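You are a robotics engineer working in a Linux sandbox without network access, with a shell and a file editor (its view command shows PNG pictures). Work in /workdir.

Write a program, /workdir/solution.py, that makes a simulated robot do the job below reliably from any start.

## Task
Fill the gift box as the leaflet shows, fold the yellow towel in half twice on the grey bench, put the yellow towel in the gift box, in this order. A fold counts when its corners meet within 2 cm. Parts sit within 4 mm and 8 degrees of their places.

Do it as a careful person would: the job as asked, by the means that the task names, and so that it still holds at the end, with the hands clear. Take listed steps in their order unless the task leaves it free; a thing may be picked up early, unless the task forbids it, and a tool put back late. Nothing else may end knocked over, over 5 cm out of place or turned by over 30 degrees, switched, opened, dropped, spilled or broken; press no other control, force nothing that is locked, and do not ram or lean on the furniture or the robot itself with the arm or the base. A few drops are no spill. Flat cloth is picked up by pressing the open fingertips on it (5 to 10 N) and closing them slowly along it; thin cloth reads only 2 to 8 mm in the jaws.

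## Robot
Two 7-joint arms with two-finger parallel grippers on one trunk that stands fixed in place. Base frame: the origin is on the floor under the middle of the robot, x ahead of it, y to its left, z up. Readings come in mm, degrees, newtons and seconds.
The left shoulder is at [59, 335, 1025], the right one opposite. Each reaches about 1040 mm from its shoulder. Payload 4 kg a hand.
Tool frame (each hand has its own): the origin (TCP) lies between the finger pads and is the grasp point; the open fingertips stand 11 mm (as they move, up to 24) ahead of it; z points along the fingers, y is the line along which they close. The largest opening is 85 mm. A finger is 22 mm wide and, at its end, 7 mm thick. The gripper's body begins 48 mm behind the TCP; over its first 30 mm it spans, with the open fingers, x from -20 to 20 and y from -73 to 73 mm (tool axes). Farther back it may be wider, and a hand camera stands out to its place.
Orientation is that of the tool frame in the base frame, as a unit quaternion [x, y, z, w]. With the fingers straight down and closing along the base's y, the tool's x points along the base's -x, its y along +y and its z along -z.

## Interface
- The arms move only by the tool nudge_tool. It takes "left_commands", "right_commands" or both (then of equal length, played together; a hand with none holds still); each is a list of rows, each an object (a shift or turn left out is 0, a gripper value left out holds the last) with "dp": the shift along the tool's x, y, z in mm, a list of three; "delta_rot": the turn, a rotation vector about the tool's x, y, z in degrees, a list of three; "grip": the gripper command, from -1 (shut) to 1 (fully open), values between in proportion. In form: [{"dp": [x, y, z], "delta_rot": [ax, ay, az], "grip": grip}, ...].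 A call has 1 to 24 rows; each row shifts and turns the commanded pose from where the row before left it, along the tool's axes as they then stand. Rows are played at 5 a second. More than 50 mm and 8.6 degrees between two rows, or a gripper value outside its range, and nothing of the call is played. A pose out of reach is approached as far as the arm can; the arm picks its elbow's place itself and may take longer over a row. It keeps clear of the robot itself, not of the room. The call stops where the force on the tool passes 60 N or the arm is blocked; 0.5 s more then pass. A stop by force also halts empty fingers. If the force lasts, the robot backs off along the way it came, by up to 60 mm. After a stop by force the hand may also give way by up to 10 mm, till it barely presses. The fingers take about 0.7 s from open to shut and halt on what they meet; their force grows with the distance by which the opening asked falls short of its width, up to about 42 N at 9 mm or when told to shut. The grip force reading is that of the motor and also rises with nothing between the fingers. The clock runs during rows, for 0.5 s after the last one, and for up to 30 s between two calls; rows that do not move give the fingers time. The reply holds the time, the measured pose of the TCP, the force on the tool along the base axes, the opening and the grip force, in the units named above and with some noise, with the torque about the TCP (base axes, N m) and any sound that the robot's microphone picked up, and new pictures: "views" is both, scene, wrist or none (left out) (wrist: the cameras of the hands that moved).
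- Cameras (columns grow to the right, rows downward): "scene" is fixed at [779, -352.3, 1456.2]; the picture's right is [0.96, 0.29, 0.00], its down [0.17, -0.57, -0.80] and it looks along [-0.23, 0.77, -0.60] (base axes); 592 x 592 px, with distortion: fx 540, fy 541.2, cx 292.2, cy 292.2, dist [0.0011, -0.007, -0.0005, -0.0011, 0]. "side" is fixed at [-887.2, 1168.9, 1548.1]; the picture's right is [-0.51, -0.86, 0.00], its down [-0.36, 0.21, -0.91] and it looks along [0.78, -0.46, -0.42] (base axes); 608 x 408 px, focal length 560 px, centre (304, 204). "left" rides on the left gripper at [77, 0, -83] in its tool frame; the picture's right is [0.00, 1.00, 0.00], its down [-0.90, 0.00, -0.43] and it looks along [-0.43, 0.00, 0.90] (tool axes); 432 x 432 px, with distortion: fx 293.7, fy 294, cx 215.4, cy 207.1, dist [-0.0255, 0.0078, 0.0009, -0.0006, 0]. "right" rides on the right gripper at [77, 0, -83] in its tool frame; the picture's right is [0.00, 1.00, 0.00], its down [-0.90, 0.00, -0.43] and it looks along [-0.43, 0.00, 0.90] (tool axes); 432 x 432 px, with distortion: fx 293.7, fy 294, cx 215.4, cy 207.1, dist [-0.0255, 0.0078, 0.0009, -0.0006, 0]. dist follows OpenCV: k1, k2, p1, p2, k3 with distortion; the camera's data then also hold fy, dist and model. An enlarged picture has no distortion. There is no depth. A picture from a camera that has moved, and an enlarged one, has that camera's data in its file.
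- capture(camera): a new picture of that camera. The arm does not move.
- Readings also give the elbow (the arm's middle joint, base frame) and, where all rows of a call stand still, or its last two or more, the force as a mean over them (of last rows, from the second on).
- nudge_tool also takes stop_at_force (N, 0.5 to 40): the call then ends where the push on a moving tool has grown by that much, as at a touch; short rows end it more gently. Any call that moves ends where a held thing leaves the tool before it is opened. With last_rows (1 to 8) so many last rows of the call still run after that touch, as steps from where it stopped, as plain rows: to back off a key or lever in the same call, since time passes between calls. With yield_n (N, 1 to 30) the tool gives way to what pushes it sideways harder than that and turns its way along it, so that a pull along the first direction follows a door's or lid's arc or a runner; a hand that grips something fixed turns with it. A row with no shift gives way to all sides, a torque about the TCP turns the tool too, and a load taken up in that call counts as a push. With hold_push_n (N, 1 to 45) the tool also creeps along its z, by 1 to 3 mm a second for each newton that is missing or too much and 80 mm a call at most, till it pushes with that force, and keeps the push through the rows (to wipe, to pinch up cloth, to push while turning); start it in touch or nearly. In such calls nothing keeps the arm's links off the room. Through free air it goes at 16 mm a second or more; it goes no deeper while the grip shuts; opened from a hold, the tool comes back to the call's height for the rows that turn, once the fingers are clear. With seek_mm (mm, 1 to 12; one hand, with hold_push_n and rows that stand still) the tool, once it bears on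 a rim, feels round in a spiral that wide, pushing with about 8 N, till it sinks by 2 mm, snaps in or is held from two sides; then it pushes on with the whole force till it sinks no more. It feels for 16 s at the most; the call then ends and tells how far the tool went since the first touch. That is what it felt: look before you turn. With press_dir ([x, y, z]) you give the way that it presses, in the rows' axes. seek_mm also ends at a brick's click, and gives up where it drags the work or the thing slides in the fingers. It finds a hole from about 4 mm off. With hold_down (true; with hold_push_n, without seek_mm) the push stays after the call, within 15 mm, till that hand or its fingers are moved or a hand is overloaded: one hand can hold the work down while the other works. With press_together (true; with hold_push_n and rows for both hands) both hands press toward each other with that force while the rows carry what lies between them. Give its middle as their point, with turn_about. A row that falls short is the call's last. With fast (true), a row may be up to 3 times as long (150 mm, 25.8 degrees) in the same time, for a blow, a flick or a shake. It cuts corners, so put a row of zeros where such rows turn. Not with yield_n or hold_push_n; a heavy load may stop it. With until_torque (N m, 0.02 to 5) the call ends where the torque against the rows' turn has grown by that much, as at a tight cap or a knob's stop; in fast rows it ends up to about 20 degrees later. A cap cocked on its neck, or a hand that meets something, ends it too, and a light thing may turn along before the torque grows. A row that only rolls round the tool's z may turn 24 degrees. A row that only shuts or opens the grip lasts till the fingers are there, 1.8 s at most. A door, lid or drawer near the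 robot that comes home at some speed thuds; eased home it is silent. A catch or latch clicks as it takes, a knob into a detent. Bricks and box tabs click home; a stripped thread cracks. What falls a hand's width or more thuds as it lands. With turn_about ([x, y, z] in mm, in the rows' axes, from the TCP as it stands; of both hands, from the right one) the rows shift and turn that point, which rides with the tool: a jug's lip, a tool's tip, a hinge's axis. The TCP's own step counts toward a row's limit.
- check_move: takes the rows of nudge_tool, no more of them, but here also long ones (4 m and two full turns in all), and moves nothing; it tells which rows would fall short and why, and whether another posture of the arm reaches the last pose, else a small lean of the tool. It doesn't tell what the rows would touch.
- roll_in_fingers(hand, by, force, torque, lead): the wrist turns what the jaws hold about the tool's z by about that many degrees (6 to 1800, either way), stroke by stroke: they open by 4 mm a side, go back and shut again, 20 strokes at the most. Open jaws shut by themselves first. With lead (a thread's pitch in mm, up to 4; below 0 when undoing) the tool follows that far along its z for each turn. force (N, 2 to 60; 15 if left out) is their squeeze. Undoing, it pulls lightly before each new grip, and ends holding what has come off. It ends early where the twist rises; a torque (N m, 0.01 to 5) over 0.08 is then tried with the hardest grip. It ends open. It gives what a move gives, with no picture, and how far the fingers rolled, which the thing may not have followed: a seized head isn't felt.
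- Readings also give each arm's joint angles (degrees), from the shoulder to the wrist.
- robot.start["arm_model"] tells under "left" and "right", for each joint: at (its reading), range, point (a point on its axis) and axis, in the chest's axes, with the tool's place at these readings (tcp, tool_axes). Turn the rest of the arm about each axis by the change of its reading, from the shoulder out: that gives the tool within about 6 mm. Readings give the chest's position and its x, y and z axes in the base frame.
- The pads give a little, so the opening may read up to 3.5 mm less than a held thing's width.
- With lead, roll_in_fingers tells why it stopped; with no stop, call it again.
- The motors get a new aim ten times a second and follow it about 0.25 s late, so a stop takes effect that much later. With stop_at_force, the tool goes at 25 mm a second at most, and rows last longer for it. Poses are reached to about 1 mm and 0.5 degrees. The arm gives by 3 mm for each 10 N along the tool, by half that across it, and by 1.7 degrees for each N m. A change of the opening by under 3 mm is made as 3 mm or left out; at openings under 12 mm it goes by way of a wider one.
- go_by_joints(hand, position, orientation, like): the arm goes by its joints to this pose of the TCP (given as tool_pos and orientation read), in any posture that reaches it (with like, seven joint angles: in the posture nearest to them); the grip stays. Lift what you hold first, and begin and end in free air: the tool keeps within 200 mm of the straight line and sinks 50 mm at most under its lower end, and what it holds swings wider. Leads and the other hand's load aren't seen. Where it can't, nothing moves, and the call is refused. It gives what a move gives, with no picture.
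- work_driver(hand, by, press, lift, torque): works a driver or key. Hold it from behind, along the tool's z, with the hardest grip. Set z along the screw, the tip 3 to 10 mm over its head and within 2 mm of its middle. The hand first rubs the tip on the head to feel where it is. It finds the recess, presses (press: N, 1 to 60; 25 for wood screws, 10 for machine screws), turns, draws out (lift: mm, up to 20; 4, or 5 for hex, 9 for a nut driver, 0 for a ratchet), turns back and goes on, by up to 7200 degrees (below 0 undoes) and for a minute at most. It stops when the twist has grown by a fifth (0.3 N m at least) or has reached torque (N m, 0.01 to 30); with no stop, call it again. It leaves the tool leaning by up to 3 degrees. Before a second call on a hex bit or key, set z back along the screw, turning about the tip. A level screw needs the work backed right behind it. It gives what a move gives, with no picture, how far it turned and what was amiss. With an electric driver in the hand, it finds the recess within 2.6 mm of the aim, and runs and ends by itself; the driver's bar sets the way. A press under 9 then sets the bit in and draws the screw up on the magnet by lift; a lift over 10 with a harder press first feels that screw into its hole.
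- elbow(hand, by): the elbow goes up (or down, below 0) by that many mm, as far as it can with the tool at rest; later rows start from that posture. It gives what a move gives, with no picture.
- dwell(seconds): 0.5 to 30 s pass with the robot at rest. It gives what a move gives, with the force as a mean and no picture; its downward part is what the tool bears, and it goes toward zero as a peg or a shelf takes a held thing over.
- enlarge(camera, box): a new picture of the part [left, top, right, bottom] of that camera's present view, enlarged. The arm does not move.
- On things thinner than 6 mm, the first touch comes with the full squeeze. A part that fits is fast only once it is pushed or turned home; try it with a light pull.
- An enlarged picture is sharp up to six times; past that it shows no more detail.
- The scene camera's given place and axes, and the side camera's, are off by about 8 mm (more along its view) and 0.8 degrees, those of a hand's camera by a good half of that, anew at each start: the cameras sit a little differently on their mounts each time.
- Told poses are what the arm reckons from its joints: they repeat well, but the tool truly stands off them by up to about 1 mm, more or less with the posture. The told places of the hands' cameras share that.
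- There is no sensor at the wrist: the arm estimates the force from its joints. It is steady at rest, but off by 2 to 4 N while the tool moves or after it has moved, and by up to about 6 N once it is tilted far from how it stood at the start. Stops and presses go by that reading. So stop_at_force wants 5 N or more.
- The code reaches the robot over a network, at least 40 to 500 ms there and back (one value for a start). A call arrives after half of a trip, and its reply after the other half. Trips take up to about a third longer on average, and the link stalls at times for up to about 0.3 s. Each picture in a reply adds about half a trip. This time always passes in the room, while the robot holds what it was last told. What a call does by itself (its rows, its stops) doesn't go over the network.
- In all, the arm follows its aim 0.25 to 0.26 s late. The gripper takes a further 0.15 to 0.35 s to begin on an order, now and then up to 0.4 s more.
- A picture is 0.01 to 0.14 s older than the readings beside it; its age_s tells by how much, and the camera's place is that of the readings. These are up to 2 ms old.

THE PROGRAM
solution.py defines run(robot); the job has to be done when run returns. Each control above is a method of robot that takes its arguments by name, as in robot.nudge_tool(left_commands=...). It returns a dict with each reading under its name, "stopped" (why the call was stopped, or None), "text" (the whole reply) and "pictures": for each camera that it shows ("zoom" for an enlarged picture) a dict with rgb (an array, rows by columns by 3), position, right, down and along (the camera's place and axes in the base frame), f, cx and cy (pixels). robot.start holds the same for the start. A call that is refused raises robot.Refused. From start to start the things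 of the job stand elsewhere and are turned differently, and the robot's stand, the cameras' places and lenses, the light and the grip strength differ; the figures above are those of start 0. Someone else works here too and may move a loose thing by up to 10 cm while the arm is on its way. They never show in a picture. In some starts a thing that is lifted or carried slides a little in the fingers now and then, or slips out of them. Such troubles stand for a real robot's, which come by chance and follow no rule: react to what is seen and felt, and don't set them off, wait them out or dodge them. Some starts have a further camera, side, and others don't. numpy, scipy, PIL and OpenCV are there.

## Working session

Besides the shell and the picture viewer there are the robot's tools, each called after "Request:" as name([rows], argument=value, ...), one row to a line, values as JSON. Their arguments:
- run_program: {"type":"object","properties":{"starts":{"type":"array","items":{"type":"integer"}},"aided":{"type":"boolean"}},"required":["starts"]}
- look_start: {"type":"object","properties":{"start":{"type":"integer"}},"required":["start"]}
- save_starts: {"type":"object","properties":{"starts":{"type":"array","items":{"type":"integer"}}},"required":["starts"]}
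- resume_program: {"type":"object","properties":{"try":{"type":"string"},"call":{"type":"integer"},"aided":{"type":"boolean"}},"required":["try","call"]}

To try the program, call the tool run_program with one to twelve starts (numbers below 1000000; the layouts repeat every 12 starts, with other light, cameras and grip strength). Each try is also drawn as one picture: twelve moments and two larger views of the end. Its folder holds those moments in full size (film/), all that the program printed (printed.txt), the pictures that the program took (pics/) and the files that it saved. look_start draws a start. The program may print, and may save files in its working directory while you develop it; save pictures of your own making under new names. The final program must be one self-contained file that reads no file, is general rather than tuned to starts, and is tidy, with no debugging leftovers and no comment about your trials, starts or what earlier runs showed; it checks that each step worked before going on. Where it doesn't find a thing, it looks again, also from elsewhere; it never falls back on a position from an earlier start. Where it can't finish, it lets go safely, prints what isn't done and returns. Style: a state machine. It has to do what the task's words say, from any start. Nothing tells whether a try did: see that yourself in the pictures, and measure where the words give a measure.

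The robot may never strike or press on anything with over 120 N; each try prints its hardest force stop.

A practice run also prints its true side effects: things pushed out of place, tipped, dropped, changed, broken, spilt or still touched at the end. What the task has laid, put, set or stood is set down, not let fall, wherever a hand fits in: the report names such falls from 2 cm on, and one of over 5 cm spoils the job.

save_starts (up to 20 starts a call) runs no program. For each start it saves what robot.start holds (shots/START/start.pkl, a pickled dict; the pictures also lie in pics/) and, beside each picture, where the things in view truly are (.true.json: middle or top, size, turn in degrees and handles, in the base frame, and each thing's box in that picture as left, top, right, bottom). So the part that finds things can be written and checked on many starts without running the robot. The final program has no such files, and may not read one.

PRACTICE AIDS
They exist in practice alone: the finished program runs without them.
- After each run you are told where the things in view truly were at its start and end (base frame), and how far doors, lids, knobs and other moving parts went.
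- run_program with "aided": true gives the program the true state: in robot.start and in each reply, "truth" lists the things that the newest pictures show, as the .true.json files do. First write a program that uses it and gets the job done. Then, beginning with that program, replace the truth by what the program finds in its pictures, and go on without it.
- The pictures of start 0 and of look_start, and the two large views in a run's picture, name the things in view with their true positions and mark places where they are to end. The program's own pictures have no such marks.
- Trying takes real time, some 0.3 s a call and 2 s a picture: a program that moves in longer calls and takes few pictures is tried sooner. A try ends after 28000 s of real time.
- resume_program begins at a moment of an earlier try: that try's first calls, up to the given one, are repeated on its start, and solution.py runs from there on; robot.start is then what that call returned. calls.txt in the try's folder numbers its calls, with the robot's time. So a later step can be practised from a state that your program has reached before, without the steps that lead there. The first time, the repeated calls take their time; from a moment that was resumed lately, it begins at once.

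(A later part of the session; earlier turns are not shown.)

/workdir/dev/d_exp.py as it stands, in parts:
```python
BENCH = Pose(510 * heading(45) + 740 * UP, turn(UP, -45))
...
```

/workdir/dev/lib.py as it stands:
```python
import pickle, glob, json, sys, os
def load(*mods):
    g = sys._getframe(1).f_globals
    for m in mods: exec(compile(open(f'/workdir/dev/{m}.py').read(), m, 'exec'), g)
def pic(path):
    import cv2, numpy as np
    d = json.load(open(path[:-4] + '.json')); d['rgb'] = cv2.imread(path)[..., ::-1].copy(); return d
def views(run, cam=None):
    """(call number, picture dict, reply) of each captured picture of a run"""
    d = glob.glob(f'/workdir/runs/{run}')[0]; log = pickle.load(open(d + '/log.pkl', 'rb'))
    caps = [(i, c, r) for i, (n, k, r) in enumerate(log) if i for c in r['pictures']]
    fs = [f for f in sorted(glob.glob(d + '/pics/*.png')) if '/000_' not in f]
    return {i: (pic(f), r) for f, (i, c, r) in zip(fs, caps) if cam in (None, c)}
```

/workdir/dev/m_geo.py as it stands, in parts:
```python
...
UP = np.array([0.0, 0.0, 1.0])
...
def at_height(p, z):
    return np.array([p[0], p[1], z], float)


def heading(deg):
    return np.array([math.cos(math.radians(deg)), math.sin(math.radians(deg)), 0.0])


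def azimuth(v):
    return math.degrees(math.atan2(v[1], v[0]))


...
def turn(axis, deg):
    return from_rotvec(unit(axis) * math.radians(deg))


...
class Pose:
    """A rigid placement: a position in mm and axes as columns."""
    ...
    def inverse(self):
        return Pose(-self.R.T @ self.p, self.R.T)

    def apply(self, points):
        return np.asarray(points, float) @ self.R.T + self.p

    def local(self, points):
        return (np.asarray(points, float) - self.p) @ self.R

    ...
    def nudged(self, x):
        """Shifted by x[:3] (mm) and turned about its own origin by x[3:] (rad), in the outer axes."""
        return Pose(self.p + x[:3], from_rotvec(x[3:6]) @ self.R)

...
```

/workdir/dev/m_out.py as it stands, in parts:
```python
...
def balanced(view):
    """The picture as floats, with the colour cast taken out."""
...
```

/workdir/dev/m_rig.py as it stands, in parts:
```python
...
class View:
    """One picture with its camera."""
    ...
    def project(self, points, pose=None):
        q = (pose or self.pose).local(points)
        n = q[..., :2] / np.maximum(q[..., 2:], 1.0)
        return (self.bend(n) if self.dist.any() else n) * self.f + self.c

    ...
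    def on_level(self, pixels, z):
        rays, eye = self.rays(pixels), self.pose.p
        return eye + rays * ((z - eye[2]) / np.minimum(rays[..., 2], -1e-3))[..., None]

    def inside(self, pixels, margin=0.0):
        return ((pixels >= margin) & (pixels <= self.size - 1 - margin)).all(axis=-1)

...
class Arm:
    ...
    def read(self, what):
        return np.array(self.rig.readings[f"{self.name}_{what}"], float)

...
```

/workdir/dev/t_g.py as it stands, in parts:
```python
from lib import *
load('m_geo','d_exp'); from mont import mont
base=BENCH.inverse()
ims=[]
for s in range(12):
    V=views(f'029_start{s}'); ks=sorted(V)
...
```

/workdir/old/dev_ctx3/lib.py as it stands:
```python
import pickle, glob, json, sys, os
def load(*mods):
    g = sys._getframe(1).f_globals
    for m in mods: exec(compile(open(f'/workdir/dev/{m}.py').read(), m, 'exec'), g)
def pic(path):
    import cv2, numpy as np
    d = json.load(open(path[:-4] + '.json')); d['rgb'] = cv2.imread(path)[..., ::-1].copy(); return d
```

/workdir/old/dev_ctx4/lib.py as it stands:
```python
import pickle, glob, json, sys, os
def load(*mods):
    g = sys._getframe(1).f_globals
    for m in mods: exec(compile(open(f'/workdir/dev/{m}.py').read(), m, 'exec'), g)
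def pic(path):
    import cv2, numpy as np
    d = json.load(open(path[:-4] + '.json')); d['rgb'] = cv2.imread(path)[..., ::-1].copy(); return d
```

View /workdir/v/a.png

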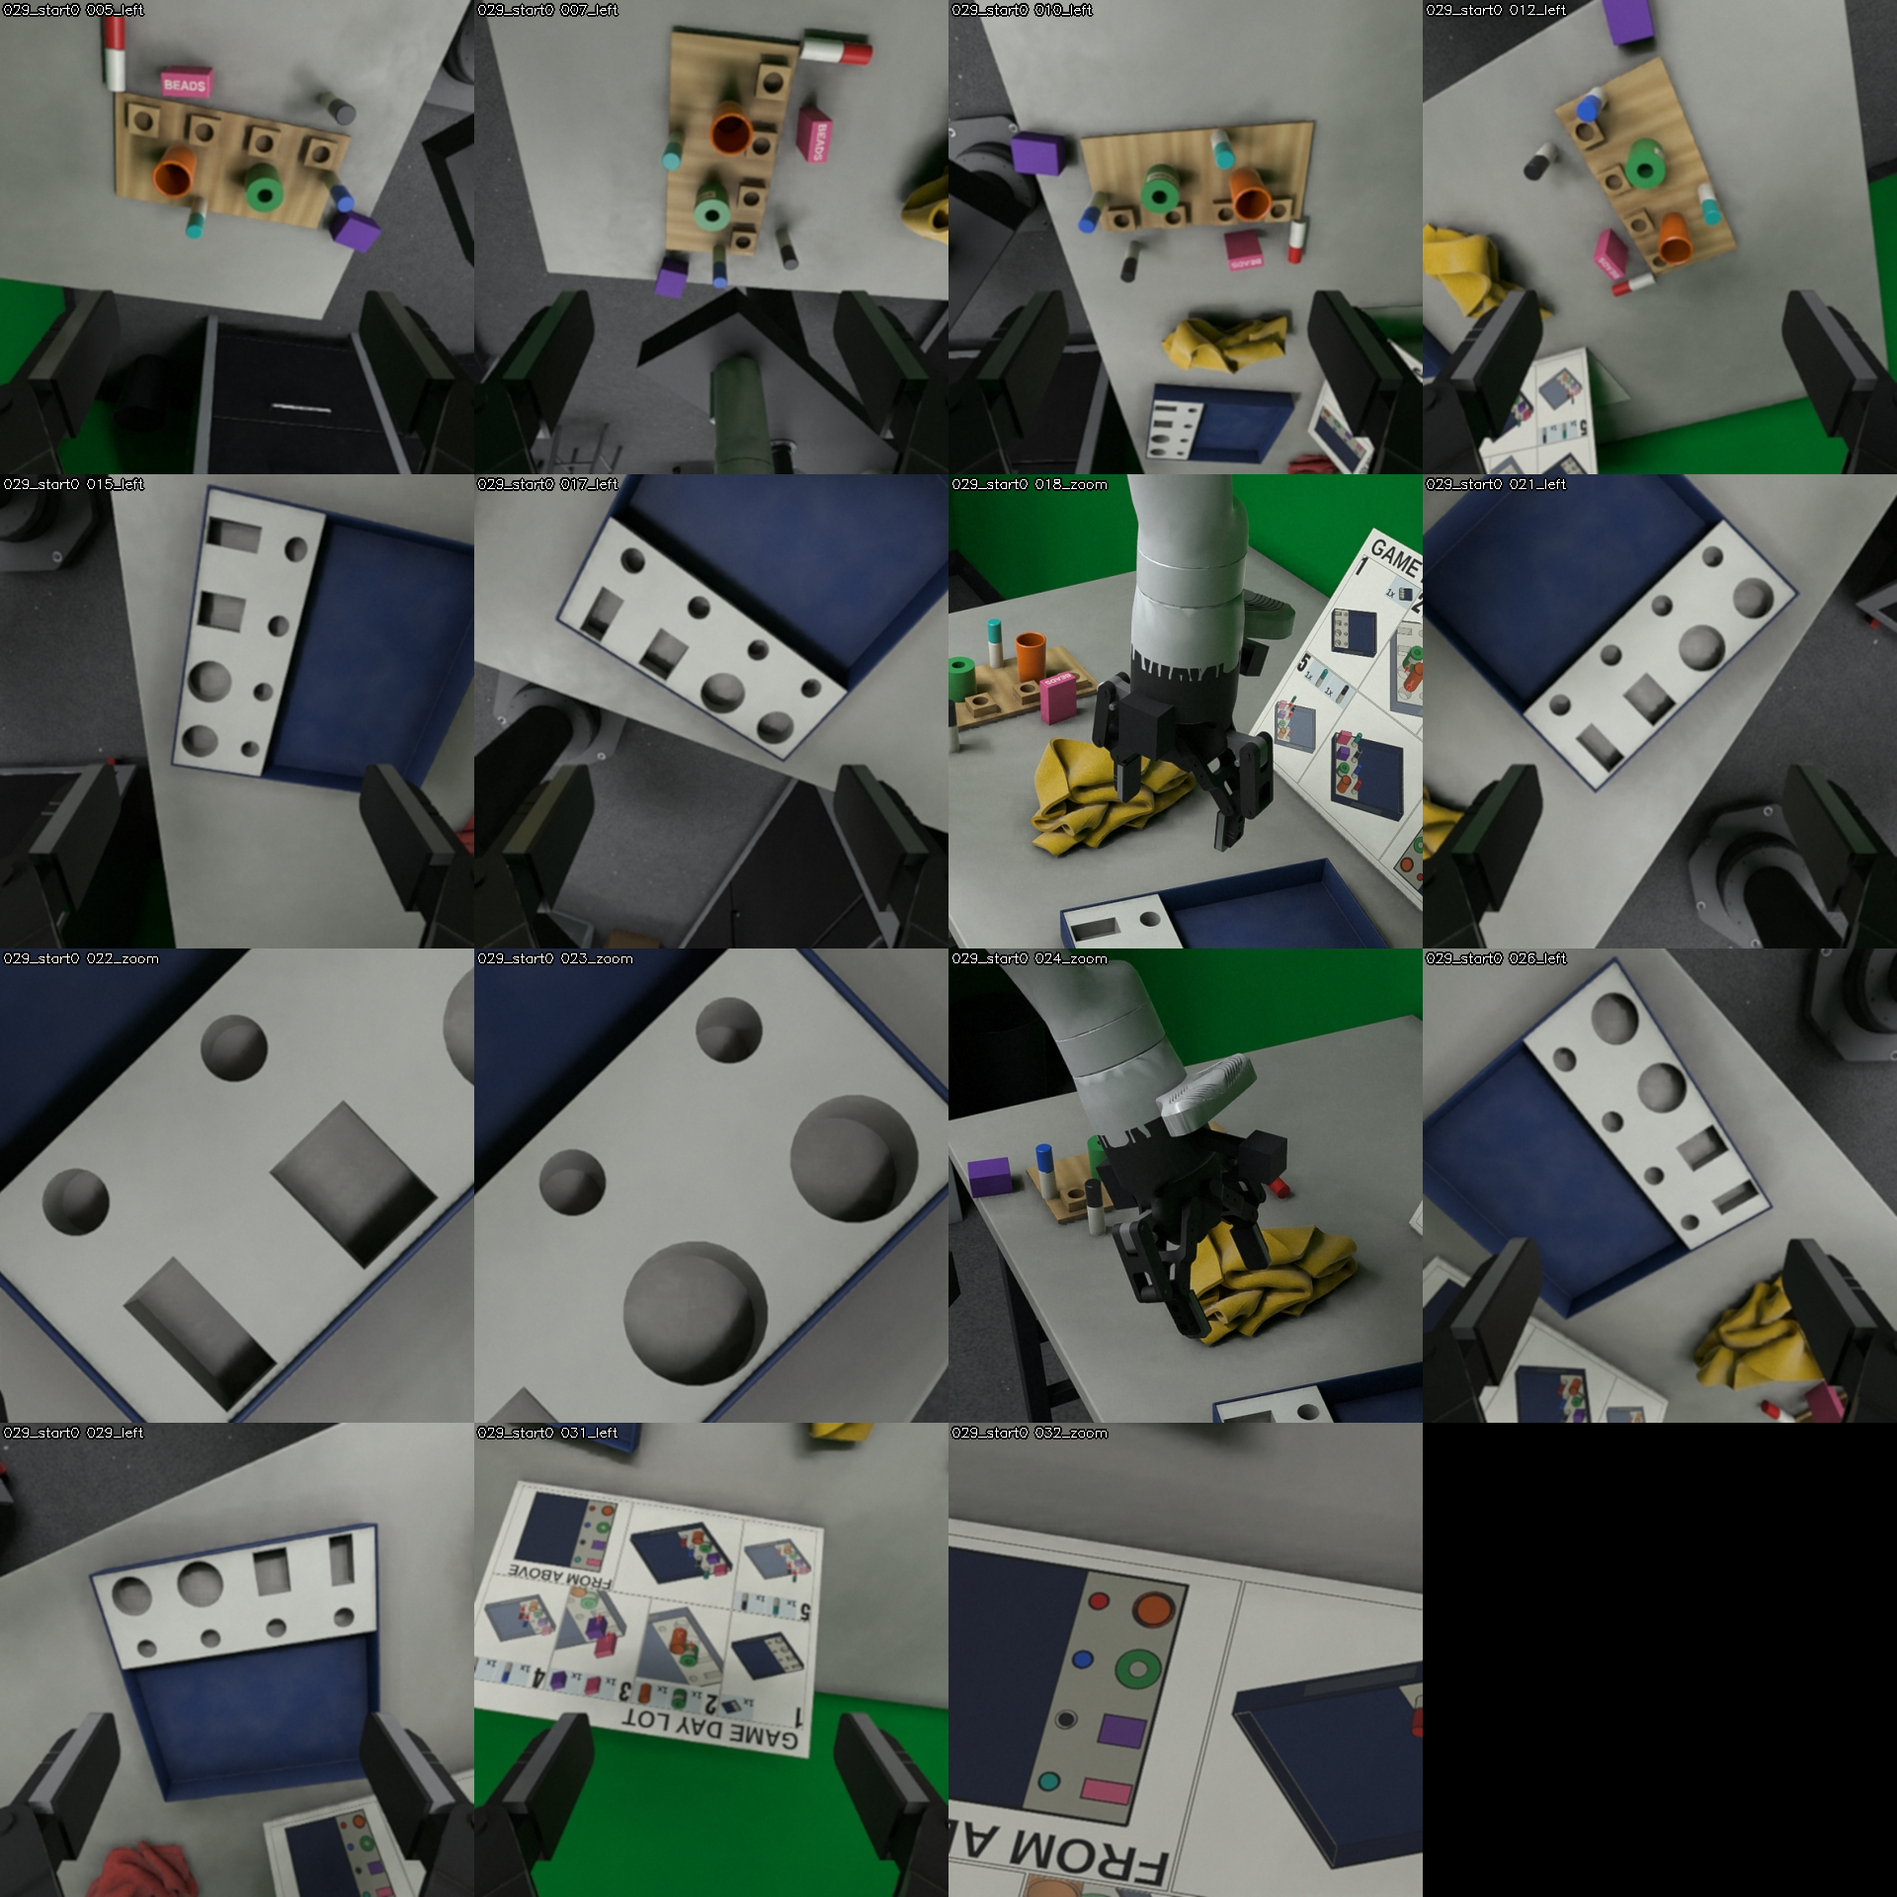

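View /workdir/v/b.png

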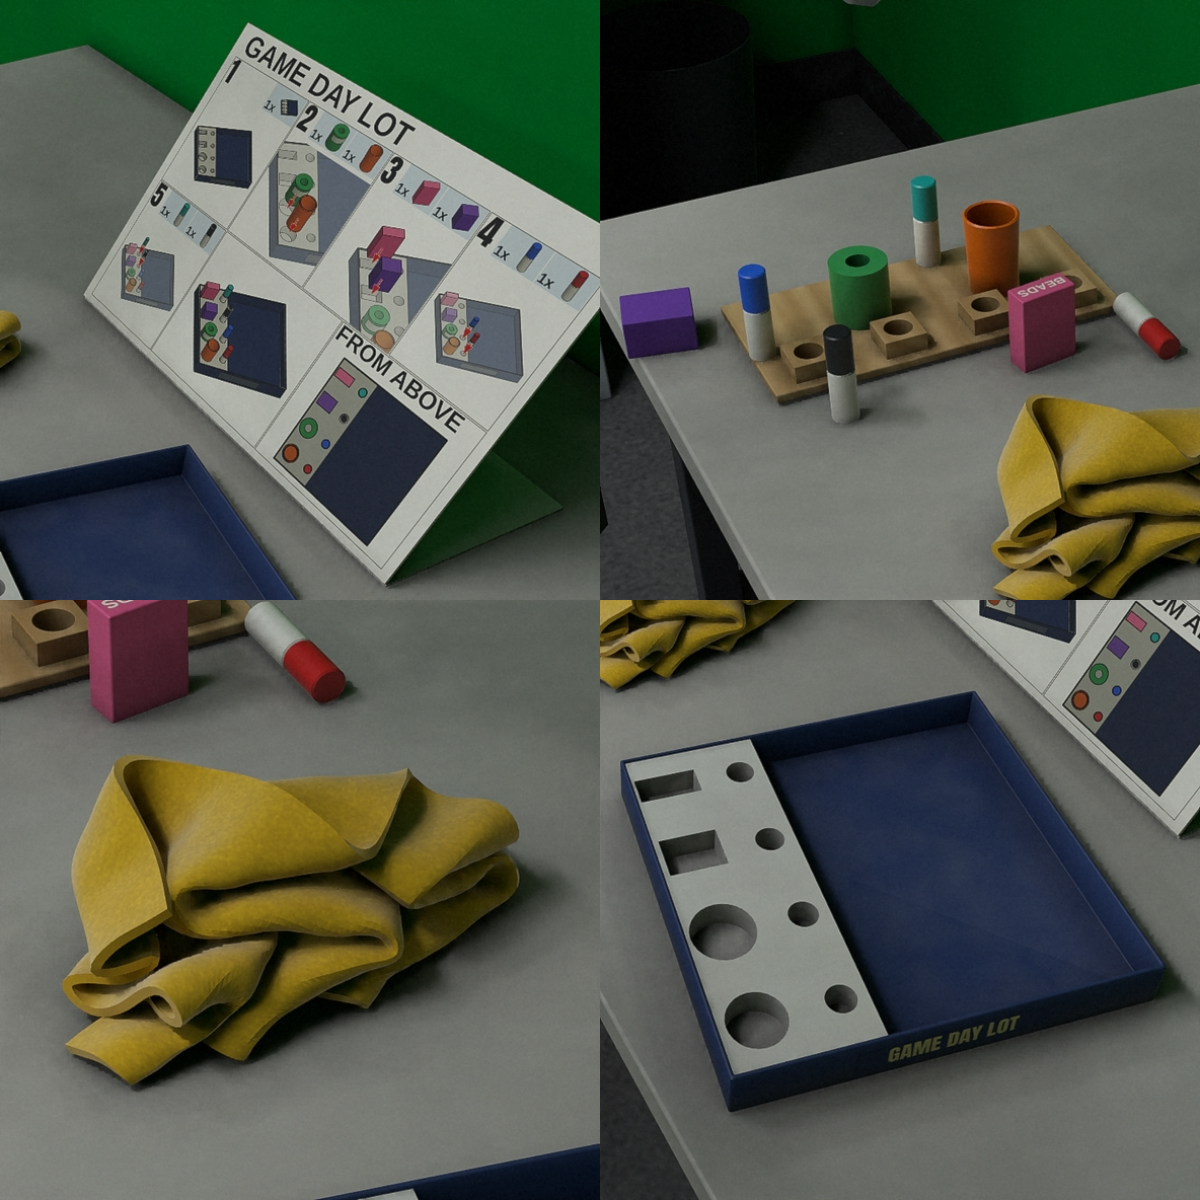

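```bash
cd /workdir/dev; rm ../v/*.png; grep -n "^class View" m_*.py; sed -i "s/load('m_geo','d_exp')/load('m_geo','m_kin','m_rig','d_exp')/" t_g.py; python3 t_g.py && python3 -c "
import cv2; im=cv2.imread('/workdir/v/a.png'); cv2.imwrite('/workdir/v/a.png',cv2.resize(im,None,fx=.8,fy=.8,interpolation=cv2.INTER_AREA))"
```

```text
m_rig.py:5:class View:Traceback (most recent call last):
  File "/workdir/dev/t_g.py", line 16, in <module>
    T=base*Pose(r['left_tool_pos'],Rotation.from_quat(r['left_orientation']).as_matrix())
                ~^^^^^^^^^^^^^^^^^
KeyError: 'left_tool_pos'
```

View /workdir/v/a.png

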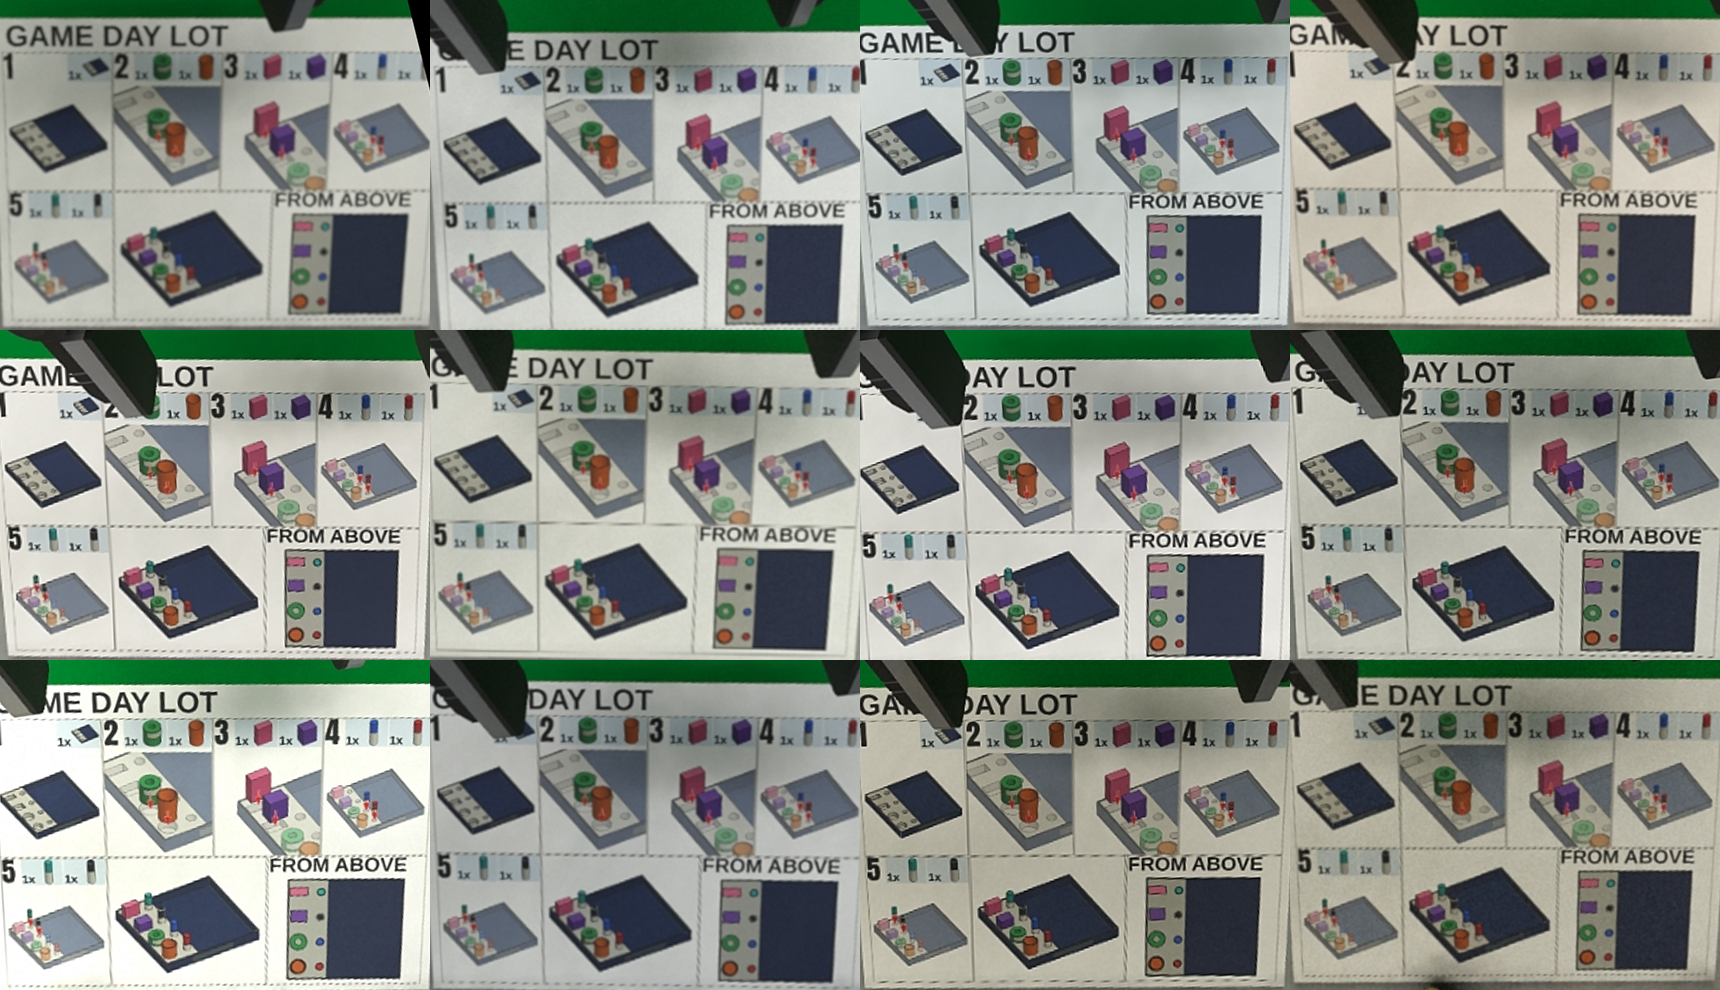

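View /workdir/v/b.png

```text
The path /workdir/v/b.png does not exist. Please provide a valid path.
```

```bash
cd /workdir/dev; python3 - <<'E'
s=open('lib.py').read()
s=s.replace("    caps = [","    acc = {}\n    for i, (n, k, r) in enumerate(log): acc = {**acc, **r}; log[i] = (n, k, acc)\n    caps = [")
open('lib.py','w').write(s)
E
sed -i 's/^for s in range(12):/for s in range(0):/; /^cv2.imwrite/d; s/mont(ims,.\/workdir\/v\/b.png.,3,600)/mont(ims,"\/workdir\/v\/b.png",3,520)/' t_g.py; python3 t_g.py
```

```text
(592, 592, 3) [-490.  318. -469.]
(592, 592, 3) [ 482.  525. -306.]
(592, 592, 3) [-455.  438. -464.]
(592, 592, 3) [ 591.  510. -249.]
(592, 592, 3) [  167. -1046.  -704.]
(592, 592, 3) [-697. -388. -949.]
```

View /workdir/v/b.png

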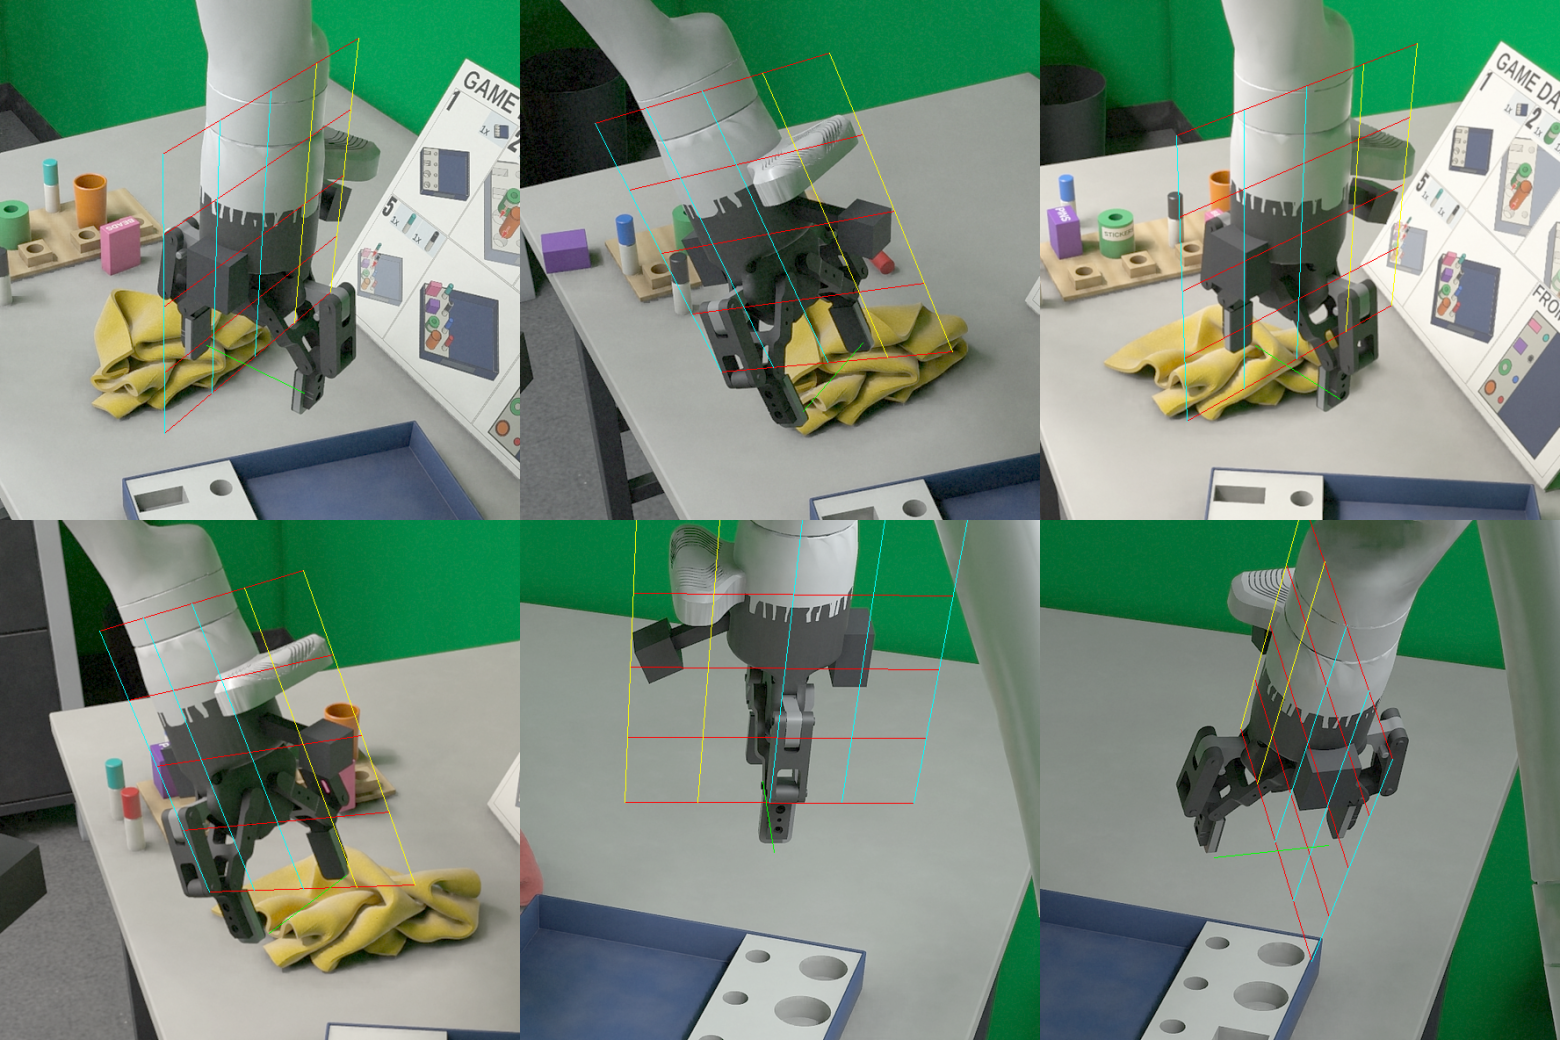

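```bash
cd /workdir/dev; cat > t_b.py <<'E'
from lib import *
load('m_geo','m_kin','m_rig','d_exp'); from mont import mont
base=BENCH.inverse()
ims=[]
for s,i in ((0,7),(0,8),(0,9),(3,5),(8,7),(9,11)):
    V=views(f'029_start{s}'); ks=sorted(V); p,r=V[ks[i]]; v=View(p,'left',base,np.zeros(6)); t=[t for t in r['truth'] if t['name']=='gift box' and 'centre' in t][0]
    P=base*Pose(at_height(t['centre'],740),turn(UP,t['yaw']))
    u,w=np.meshgrid(np.arange(-160,-30,.5),np.arange(150,-150,-.5))
    X=P.apply(np.stack([u,w,w*0+33],-1)); px=v.project(X).astype(np.float32)
    im=cv2.remap(v.rgb[...,::-1].copy(),px[...,0],px[...,1],cv2.INTER_CUBIC); ims.append(im)
    g=cv2.cvtColor(im,cv2.COLOR_BGR2GRAY); m=g>0.86*np.percentile(g[100:500,60:200],75); lab,n=ndimage.label(~m)
    o=[]
    for sl in ndimage.find_objects(lab):
        h,wd=(sl[0].stop-sl[0].start)/2,(sl[1].stop-sl[1].start)/2
        if 15<h<55 and 15<wd<55: o.append(((sl[1].start+sl[1].stop-1)/4-160,150-(sl[0].start+sl[0].stop-1)/4,wd,h))
    print(np.round(o,1).tolist())
cv2.imwrite('/workdir/v/a.png',np.hstack(ims))
E
python3 t_b.py
```

```text
[[-59.0, 102.5, 22.5, 22.5], [-115.8, 37.0, 44.0, 33.5], [-59.0, 34.0, 22.5, 22.5], [-59.2, -34.2, 22.0, 22.0], [-116.0, -103.0, 42.5, 41.5], [-59.2, -102.8, 22.0, 22.0]]
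[[-115.8, 103.5, 47.0, 22.5], [-59.5, 102.5, 21.5, 21.5], [-116.0, 37.0, 42.5, 32.5], [-59.5, 34.0, 21.5, 21.5]]
[[-116.0, -33.5, 45.5, 45.5], [-59.8, -34.5, 21.0, 21.5], [-116.0, -102.8, 40.5, 41.0], [-59.8, -102.8, 21.0, 21.0]]
[[-63.2, 106.5, 22.0, 21.5], [-120.0, 41.5, 43.5, 33.5], [-63.8, 38.0, 22.0, 21.5], [-64.2, -30.2, 22.0, 22.0], [-64.8, -98.8, 22.0, 22.0]]
[[-64.0, -33.5, 21.5, 21.5], [-120.2, -101.8, 41.0, 40.0], [-64.0, -101.8, 21.5, 21.0]]
[[-63.8, 102.2, 21.0, 21.0], [-120.5, 38.2, 43.5, 33.0], [-64.8, 34.5, 21.0, 21.5], [-121.5, -31.5, 46.5, 45.5], [-65.5, -33.5, 21.5, 21.5]]
```

View /workdir/v/a.png

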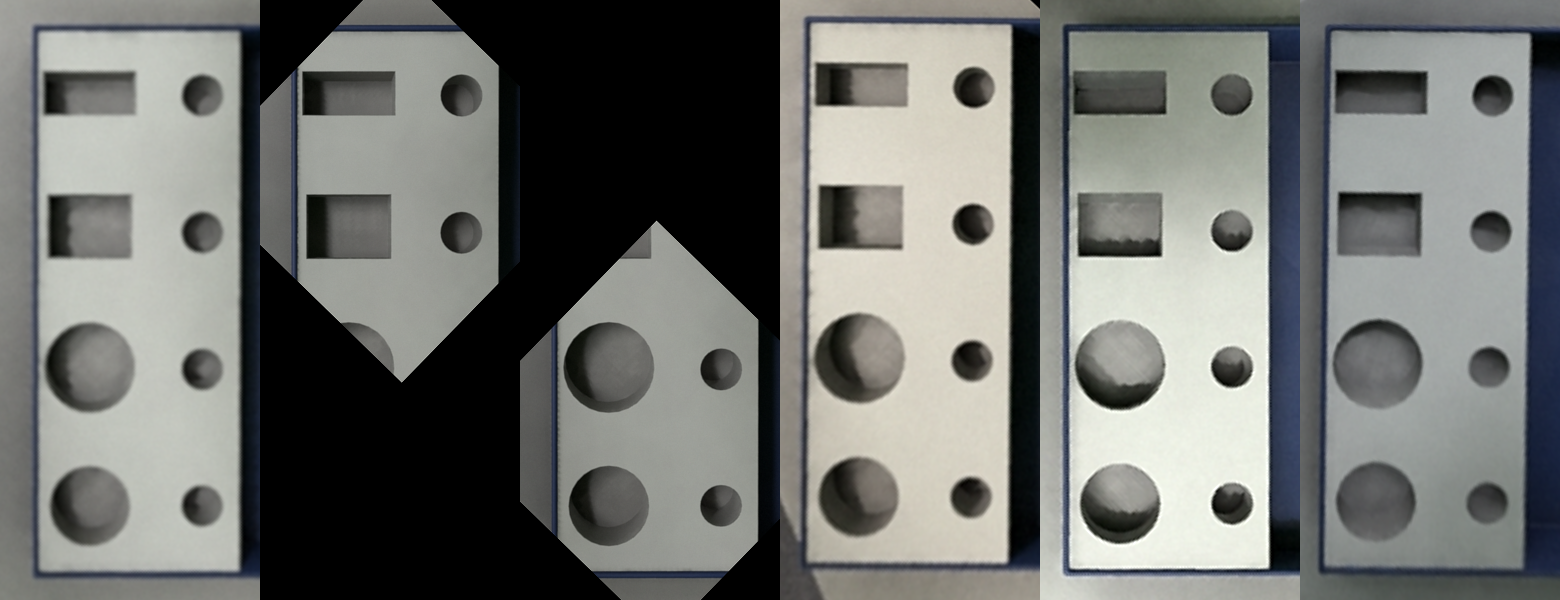

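```bash
cd /workdir/dev; cat > t_b2.py <<'E'
from lib import *
load('m_geo','m_kin','m_rig','d_exp')
base=BENCH.inverse()
G=np.array([[-118,102,46,22],[-118,36,42,32],[-118,-33,45,45],[-118,-101,40,40],[-62,101,21,21],[-62,34,21,21],[-62,-34,21,21],[-62,-101,21,21],[-92,0,101,266]],float)
def model(G):
    P,N,I=[],[],[]
    for i,(x,y,a,b) in enumerate(G):
        if i in(0,1,8):
            for k in range(4):
                n=heading(90*k); t=heading(90*k+90); h,w=(a/2,b/2) if k%2==0 else (b/2,a/2)
                for u in np.linspace(-w+3,w-3,int(w/3)+2): P.append(np.array([x,y,0])+n*h+t*u); N.append(-n if i<8 else n); I.append((i,k))
        else:
            for k in range(0,360,15): P.append(np.array([x,y,0])+heading(k)*a/2); N.append(-heading(k)); I.append((i,9))
    return np.array(P),np.array(N),np.array(I)
def hits(v,P,N,reach):
    g=v.cache.setdefault('g',cv2.GaussianBlur(v.rgb.mean(2).astype(np.float32),(0,0),.6))
    t=np.linspace(-reach-1.5,reach+1.5,41); px=v.project(P[:,None]+t[None,:,None]*N[:,None]).astype(np.float32)
    pr=cv2.remap(g,px[...,0],px[...,1],cv2.INTER_CUBIC); d=-ndimage.gaussian_filter1d(pr,.5/(t[1]-t[0]),axis=1,order=1)/(t[1]-t[0])
    i=d[:,2:-2].argmax(1)+2; r=np.arange(len(P)); a,b,c=d[r,i-1],d[r,i],d[r,i+1]
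    off=t[i]+np.clip((a-c)/(2*(a-2*b+c)-1e-6),-1,1)*(t[1]-t[0])
    ok=(b>4)&v.inside(px,2).all(1)&(pr[r,np.maximum(i-8,0)]>0.7*np.percentile(pr[:,0],70))
    return v.project(P+off[:,None]*N),ok
data={}
for s in range(12):
    V=views(f'029_start{s}'); ks=sorted(V); m=np.zeros(6)
    vs=[View(V[ks[i]][0],'left',base,m) for i in (4,5,7,11,12,8,9)]
    t=[t for t in V[ks[7]][1]['truth'] if t['name']=='gift box' and 'centre' in t][0]; c=base.apply(t['centre'])
    data[s]=(vs,m,np.array([c[0],c[1],35,t['yaw']+45.]),np.array([c[0],c[1],35,t['yaw']+45.]))
for it,reach in enumerate((8,4,2,2,1.5,1.5,1.5,1.5)):
    P,N,I=model(G); allr=[]
    for s,(vs,m,b,b0) in data.items():
        B=Pose(b[:3],turn(UP,b[3])); H=[hits(v,B.apply(P),N@B.R.T,reach) for v in vs]
        def res(x,full=False):
            m[:]=x[4:]*[1,1,1,.01,.01,.01]; B=Pose(x[:3],turn(UP,x[3]))
            r=[((B.local(v.on_level(px[ok],x[2]))-P[ok])*N[ok]).sum(1) for v,(px,ok) in zip(vs,H)]
            if full: return r
            return np.concatenate([q*(np.where((I[ok,0]==8),.3,1)) for q,(px,ok) in zip(r,H)]+[x[4:]/[4,4,4,.8,.8,.8]*.5])
        x=optimize.least_squares(res,np.r_[b,m/[1,1,1,.01,.01,.01]],loss='soft_l1',f_scale=.3).x; b[:]=x[:4]; r=res(x,True)
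        allr+=[(q,ok) for q,(px,ok) in zip(r,H)]
        if it==7: print(s,(b-b0).round(2),m[:3].round(2),np.degrees(m[3:]).round(2),[round(float(np.median(abs(q))),2) for q in r])
    if it>=2:
        R=np.concatenate([q for q,ok in allr]); K=np.concatenate([np.flatnonzero(ok) for q,ok in allr])
        for i in range(9):
            k=(I[K,0]==i)&(abs(R)<1.5); n=N[K[k]]; sg=1 if i==8 else -1
            A=np.column_stack([n[:,0],n[:,1],sg*abs(n[:,0])/2,sg*abs(n[:,1])/2]) if i in(0,1,8) else np.column_stack([n[:,0],n[:,1],n[:,0]*0-.5])
            d=np.linalg.lstsq(A,R[k],rcond=None)[0]; G[i]+=d if len(d)==4 else [*d,d[2]]
print(G.round(2))
E
time python3 t_b2.py
```

```text
0 [-0.08  2.61 -0.65  0.07] [-0.8   0.19  2.75] [ 0.08  0.09 -0.08] [0.23, 0.23, 0.19, 0.21, 0.18, 0.25, 0.27]
1 [ 0.51 -2.99 -1.2  -0.73] [ 6.17  4.52 -4.65] [-0.26 -0.2   0.74] [0.17, 0.15, 0.17, 0.18, 0.15, 0.19, 0.22]
2 [ 0.12 -0.5  -1.1  -0.19] [ 0.31 -2.29 -6.69] [-0.13 -0.22  0.63] [0.17, 0.17, 0.45, 0.27, 0.21, 0.26, 0.24]
3 [-1.09  1.85 -1.25 -0.43] [ 3.3  -1.23  2.44] [-0.01  0.05  0.03] [0.2, 0.18, 0.13, 0.15, 0.18, 0.26, 0.26]
4 [ 1.45 -0.68 -1.84 -0.9 ] [ 0.08  3.9  -8.91] [-0.01 -0.24  1.09] [0.21, 0.24, 0.26, 0.31, 0.09, 0.51, 0.32]
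5 [ 0.41  1.46 -5.12 -0.58] [ 0.79 -0.43  5.59] [-0.04 -0.4  -0.26] [0.23, 0.17, 0.19, 0.1, 0.34, 0.16, 0.2]
6 [-1.48 -0.55 -0.34 -0.7 ] [0.99 5.69 0.27] [-0.4  -0.22  0.6 ] [0.15, 0.14, 0.12, 0.08, 0.17, 0.22, 0.22]
7 [-1.77  0.29 -0.    0.54] [ 1.81  4.33 -2.46] [-0.13  0.66 -0.86] [0.11, 0.11, 0.1, 0.12, 0.15, 0.25, 0.23]
8 [-1.99 -1.73 -2.34 -1.  ] [ 1.17 -0.02  3.  ] [ 0.02 -0.19  1.  ] [0.12, 0.1, 0.14, 0.16, 0.13, 0.22, 0.24]
9 [ 1.93  0.39 -2.93 -1.14] [0.88 0.81 3.49] [-0.04 -0.15  0.38] [0.18, 0.15, 0.15, 0.09, 0.09, 0.22, 0.12]
10 [-4.33  1.38 -1.64  1.29] [-0.99  2.92 -5.48] [ 0.01  0.56 -0.85] [0.17, 0.11, 0.14, 0.11, 0.19, 0.15, 0.22]
11 [-1.57  0.18  0.58 -0.78] [ 6.87 -4.59 -5.83] [-0.38 -0.51  0.5 ] [0.13, 0.14, 0.12, 0.21, 0.12, 0.16, 0.14]
[[-117.62  102.15   45.6    21.53]
 [-117.62   36.6    41.67   31.58]
 [-117.58  -32.95   44.49   44.49]
 [-117.56 -101.5    39.48   39.48]
 [ -62.18  101.17   20.34   20.34]
 [ -62.15   33.6    20.33   20.33]
 [ -62.13  -33.95   20.32   20.32]
 [ -62.12 -101.49   20.31   20.31]
 [ -93.33   -0.66   99.07  266.26]]
real	0m38.172s
user	1m3.584s
sys	0m0.377s
```

```bash
cd /workdir/dev; cat > m_box.py <<'E'


# ---------------------------------------------------------------- seeing the gift box

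BOX = np.array([290.0, 270.0, 36.0])
INSERT_TOP, INSERT_EDGE = 34.0, -43.8
# Each part's pocket in the box's frame: x, y and its length and width (or diameter), as the leaflet shows them.
POCKETS = {"pink": (-117.6, 102.3, 45.6, 21.6), "purple": (-117.6, 36.8, 41.6, 31.6),
           "green": (-117.6, -32.8, 44.5), "orange": (-117.6, -101.3, 39.5),
           "teal": (-62.15, 101.3, 20.4), "black": (-62.15, 33.8, 20.4), "blue": (-62.15, -33.8, 20.4), "red": (-62.15, -101.3, 20.4)}


def insert_edges():
    """Points on the edges of the insert's top, the way to their dark side, and how far each can be trusted."""
    edges = []
    for x, y, *size in POCKETS.values():
        middle = np.array([x, y, INSERT_TOP])
        if len(size) == 1:
            edges += [(middle + heading(a) * size[0] / 2, -heading(a), 1.0) for a in range(0, 360, 15)]
            continue
        for k in range(4):
            out, half = size[k % 2] / 2, size[1 - k % 2] / 2 - 3
            edges += [(middle + heading(90 * k) * out + heading(90 * k + 90) * t, -heading(90 * k), 1.0) for t in np.linspace(-half, half, 7)]
    for y in np.linspace(-125, 125, 30):
        edges += [([INSERT_EDGE, y, INSERT_TOP], heading(0), 1.0), ([-142.9, y, INSERT_TOP], heading(180), 0.1)]
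    for x in np.linspace(-135, -50, 12):
        edges += [([x, 133.0, INSERT_TOP], heading(90), 0.1), ([x, -133.0, INSERT_TOP], heading(-90), 0.1)]
    return [np.array(column) for column in zip(*edges)]


EDGE_POINTS, EDGE_WAYS, EDGE_TRUST = insert_edges()


def sample(image, pixels):
    pixels = np.asarray(pixels, np.float32)
    flat = pixels.reshape(-1, pixels.shape[-2], 2)
    return cv2.remap(image, flat[..., 0], flat[..., 1], cv2.INTER_LINEAR).reshape(pixels.shape[:-1] + image.shape[2:])


def edge_hits(view, box, reach):
    """Where the picture steps from light to dark near each of the insert's edge points, and which of them are clear."""
    points, ways = box.apply(EDGE_POINTS), EDGE_WAYS @ box.R.T
    t, step = np.linspace(-reach - 2, reach + 2, 45, retstep=True)
    pixels = view.project(points[:, None] + t[:, None] * ways[:, None])
    colour = sample(balanced(view), pixels)
    grey, rows = colour.mean(axis=2), np.arange(len(points))
    fall = -ndimage.gaussian_filter1d(grey, 0.5 / step, axis=1, order=1) / step
    i = fall[:, 2:-2].argmax(axis=1) + 2
    a, b, c = fall[rows, i - 1], fall[rows, i], fall[rows, i + 1]
    shift = t[i] + step * np.clip((a - c) / (2 * (a - 2 * b + c) - 1e-6), -1, 1)
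    light = colour[rows, np.maximum(i - int(1.5 / step), 0)]
    clear = (b > 4) & view.inside(pixels, 2).all(axis=1) & (np.ptp(light, axis=1) < 0.2 * light.max(axis=1))
    clear &= light.mean(axis=1) > 0.65 * np.percentile(light.mean(axis=1), 80)
    return view.project(points + shift[:, None] * ways), clear


def fit_box(views, box, hidden=lambda view, points: False, calibrate=False, reaches=(8.0, 4.0, 2.0, 1.5)):
    """The box's pose from the insert's edges, and how many pocket edge points agree with it.

    With `calibrate` the camera's mount and the box's height are fitted too."""
    mount, spread = views[0].mount, np.array([4.0, 4.0, 4.0, 0.008, 0.008, 0.008])
    for reach in reaches:
        hits = [edge_hits(view, box, reach) for view in views]
        hits = [(pixels, clear & ~hidden(view, box.apply(EDGE_POINTS))) for view, (pixels, clear) in zip(views, hits)]
        trust = np.concatenate([EDGE_TRUST[clear] for _, clear in hits])

        def moved(x):
            return box.nudged(np.array([x[0], x[1], x[3] if calibrate else 0.0, 0, 0, x[2] / 100]))

        def misses(x):
            if calibrate:
                mount[:] = x[4:] * spread
            pose = moved(x)
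            return np.concatenate([((pose.local(view.on_level(pixels[clear], pose.p[2] + INSERT_TOP)) - EDGE_POINTS[clear])
                                    * EDGE_WAYS[clear]).sum(axis=1) for view, (pixels, clear) in zip(views, hits)])

        start = np.r_[np.zeros(4), mount / spread] if calibrate else np.zeros(3)
        x = optimize.least_squares(lambda x: np.r_[misses(x) * np.sqrt(trust), 0.01 * x[:4], 0.2 * x[4:]], start,
                                   loss="cauchy", f_scale=reach / 5, ftol=1e-4).x
        agreeing = int(((np.abs(misses(x)) < 0.6) & (trust == 1)).sum())
        box = moved(x)
    return box, agreeing
E
python3 - <<'E'
s=open('/workdir/dev/m_box.py').read()
s=s.replace("hidden=lambda view, points: False","hidden=None").replace("        hits = [(pixels, clear & ~hidden(view, box.apply(EDGE_POINTS))) for view, (pixels, clear) in zip(views, hits)]\n","        if hidden:\n            hits = [(pixels, clear & ~hidden(view, box.apply(EDGE_POINTS))) for view, (pixels, clear) in zip(views, hits)]\n")
open('/workdir/dev/m_box.py','w').write(s)
E
cat > t_m.py <<'E'
"""reference mounts for run 029 (box pose tied to the truth)"""
from lib import *
load('m_geo','m_kin','m_rig','d_exp','m_out','m_box')
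base=BENCH.inverse(); M={}
for s in range(12):
    V=views(f'029_start{s}'); ks=sorted(V); m=np.zeros(6)
    vs=[View(V[ks[i]][0],'left',base,m) for i in (4,5,7,11,12)]
    t=[t for t in V[ks[7]][1]['truth'] if t['name']=='gift box' and 'centre' in t][0]; c=base.apply(t['centre'])
    B0=Pose(at_height(c,0),turn(UP,t['yaw']+45.)); B,n=fit_box(vs,B0,calibrate=True)
    H=[edge_hits(v,B,1.5) for v in vs]
    def res(x):
        m[:]=x[3:]*[1,1,1,.01,.01,.01]; P=B0.nudged(np.array([x[0],x[1],0,0,0,x[2]/57.3]))
        return np.concatenate([((P.local(v.on_level(px[ok],34))-EDGE_POINTS[ok])*EDGE_WAYS[ok]).sum(1)*.15*EDGE_TRUST[ok] for v,(px,ok) in zip(vs,H)]+[x[:3]/[.5,.5,.3]*.3])
    x=optimize.least_squares(res,np.zeros(9),loss='soft_l1',f_scale=.3).x; res(x); M[s]=m.copy()
    print(s,n,(B.p-B0.p).round(1),round(azimuth(B0.R.T@B.R[:,0]),2),'| tied',x[:3].round(2),m[:3].round(1),np.degrees(m[3:]).round(2))
pickle.dump(M,open('mounts029.pkl','wb'))
E
time python3 t_m.py
```

```text
0 1113 [0.7 2.6 0.9] -0.32 | tied [0.19 2.74 0.02] [0.1 0.4 3.2] [ 0.14 -0.06 -0.05]
1 1109 [ 0.5 -4.   0.3] -1.26 | tied [ 0.53 -1.43  0.31] [ 4.9  4.2 -5. ] [-0.31  0.19 -0.21]
2 1108 [-0.2 -1.2  2. ] 0.22 | tied [ 0.2  -0.33 -0.16] [ 0.1 -2.  -6.6] [-0.1  -0.19  0.6 ]
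3 1132 [ 0.4  1.3 -0.1] -1.34 | tied [-0.38  1.61 -0.82] [ 3.6 -0.7  2.2] [ 0.06 -0.04  0.42]
4 1111 [ 4.2  0.2 -0.6] -2.54 | tied [ 0.2  -0.97 -0.04] [ 0.2  4.3 -9.6] [ 0.   -0.11  0.25]
5 1078 [ 0.1  1.2 -3. ] -0.4 | tied [-0.64  0.01 -0.05] [0.2 0.6 1.4] [-0.16 -0.21 -0.72]
6 1145 [-1.2 -1.4  0.9] -1.2 | tied [-1.62  0.08 -0.25] [0.1 5.7 0.9] [-0.37  0.01  0.2 ]
7 1148 [-0.8 -0.1  1.2] -0.04 | tied [-0.47 -0.06 -0.14] [ 3.2  4.5 -1.5] [-0.05  0.32 -0.24]
8 1107 [-2.  -1.1 -0.8] -0.5 | tied [-2.05 -0.17  0.07] [ 0.4 -0.3  1.7] [-0.11  0.11 -0.01]
9 1143 [ 1.5 -0.2 -1.3] -0.66 | tied [ 0.76 -0.97 -0.22] [0.1 1.4 1.5] [-0.08  0.14 -0.5 ]
10 1145 [-3.7  1.4 -0.2] 0.99 | tied [-1.72  1.38 -0.26] [ 0.8  3.1 -6.1] [-0.01  0.01  0.61]
11 1115 [-1.7  0.2  2.5] -0.64 | tied [-1.16  1.11 -0.22] [ 5.7 -5.9 -4.4] [-0.52 -0.22  0.02]
real	0m19.173s
user	0m30.608s
sys	0m0.485s
```

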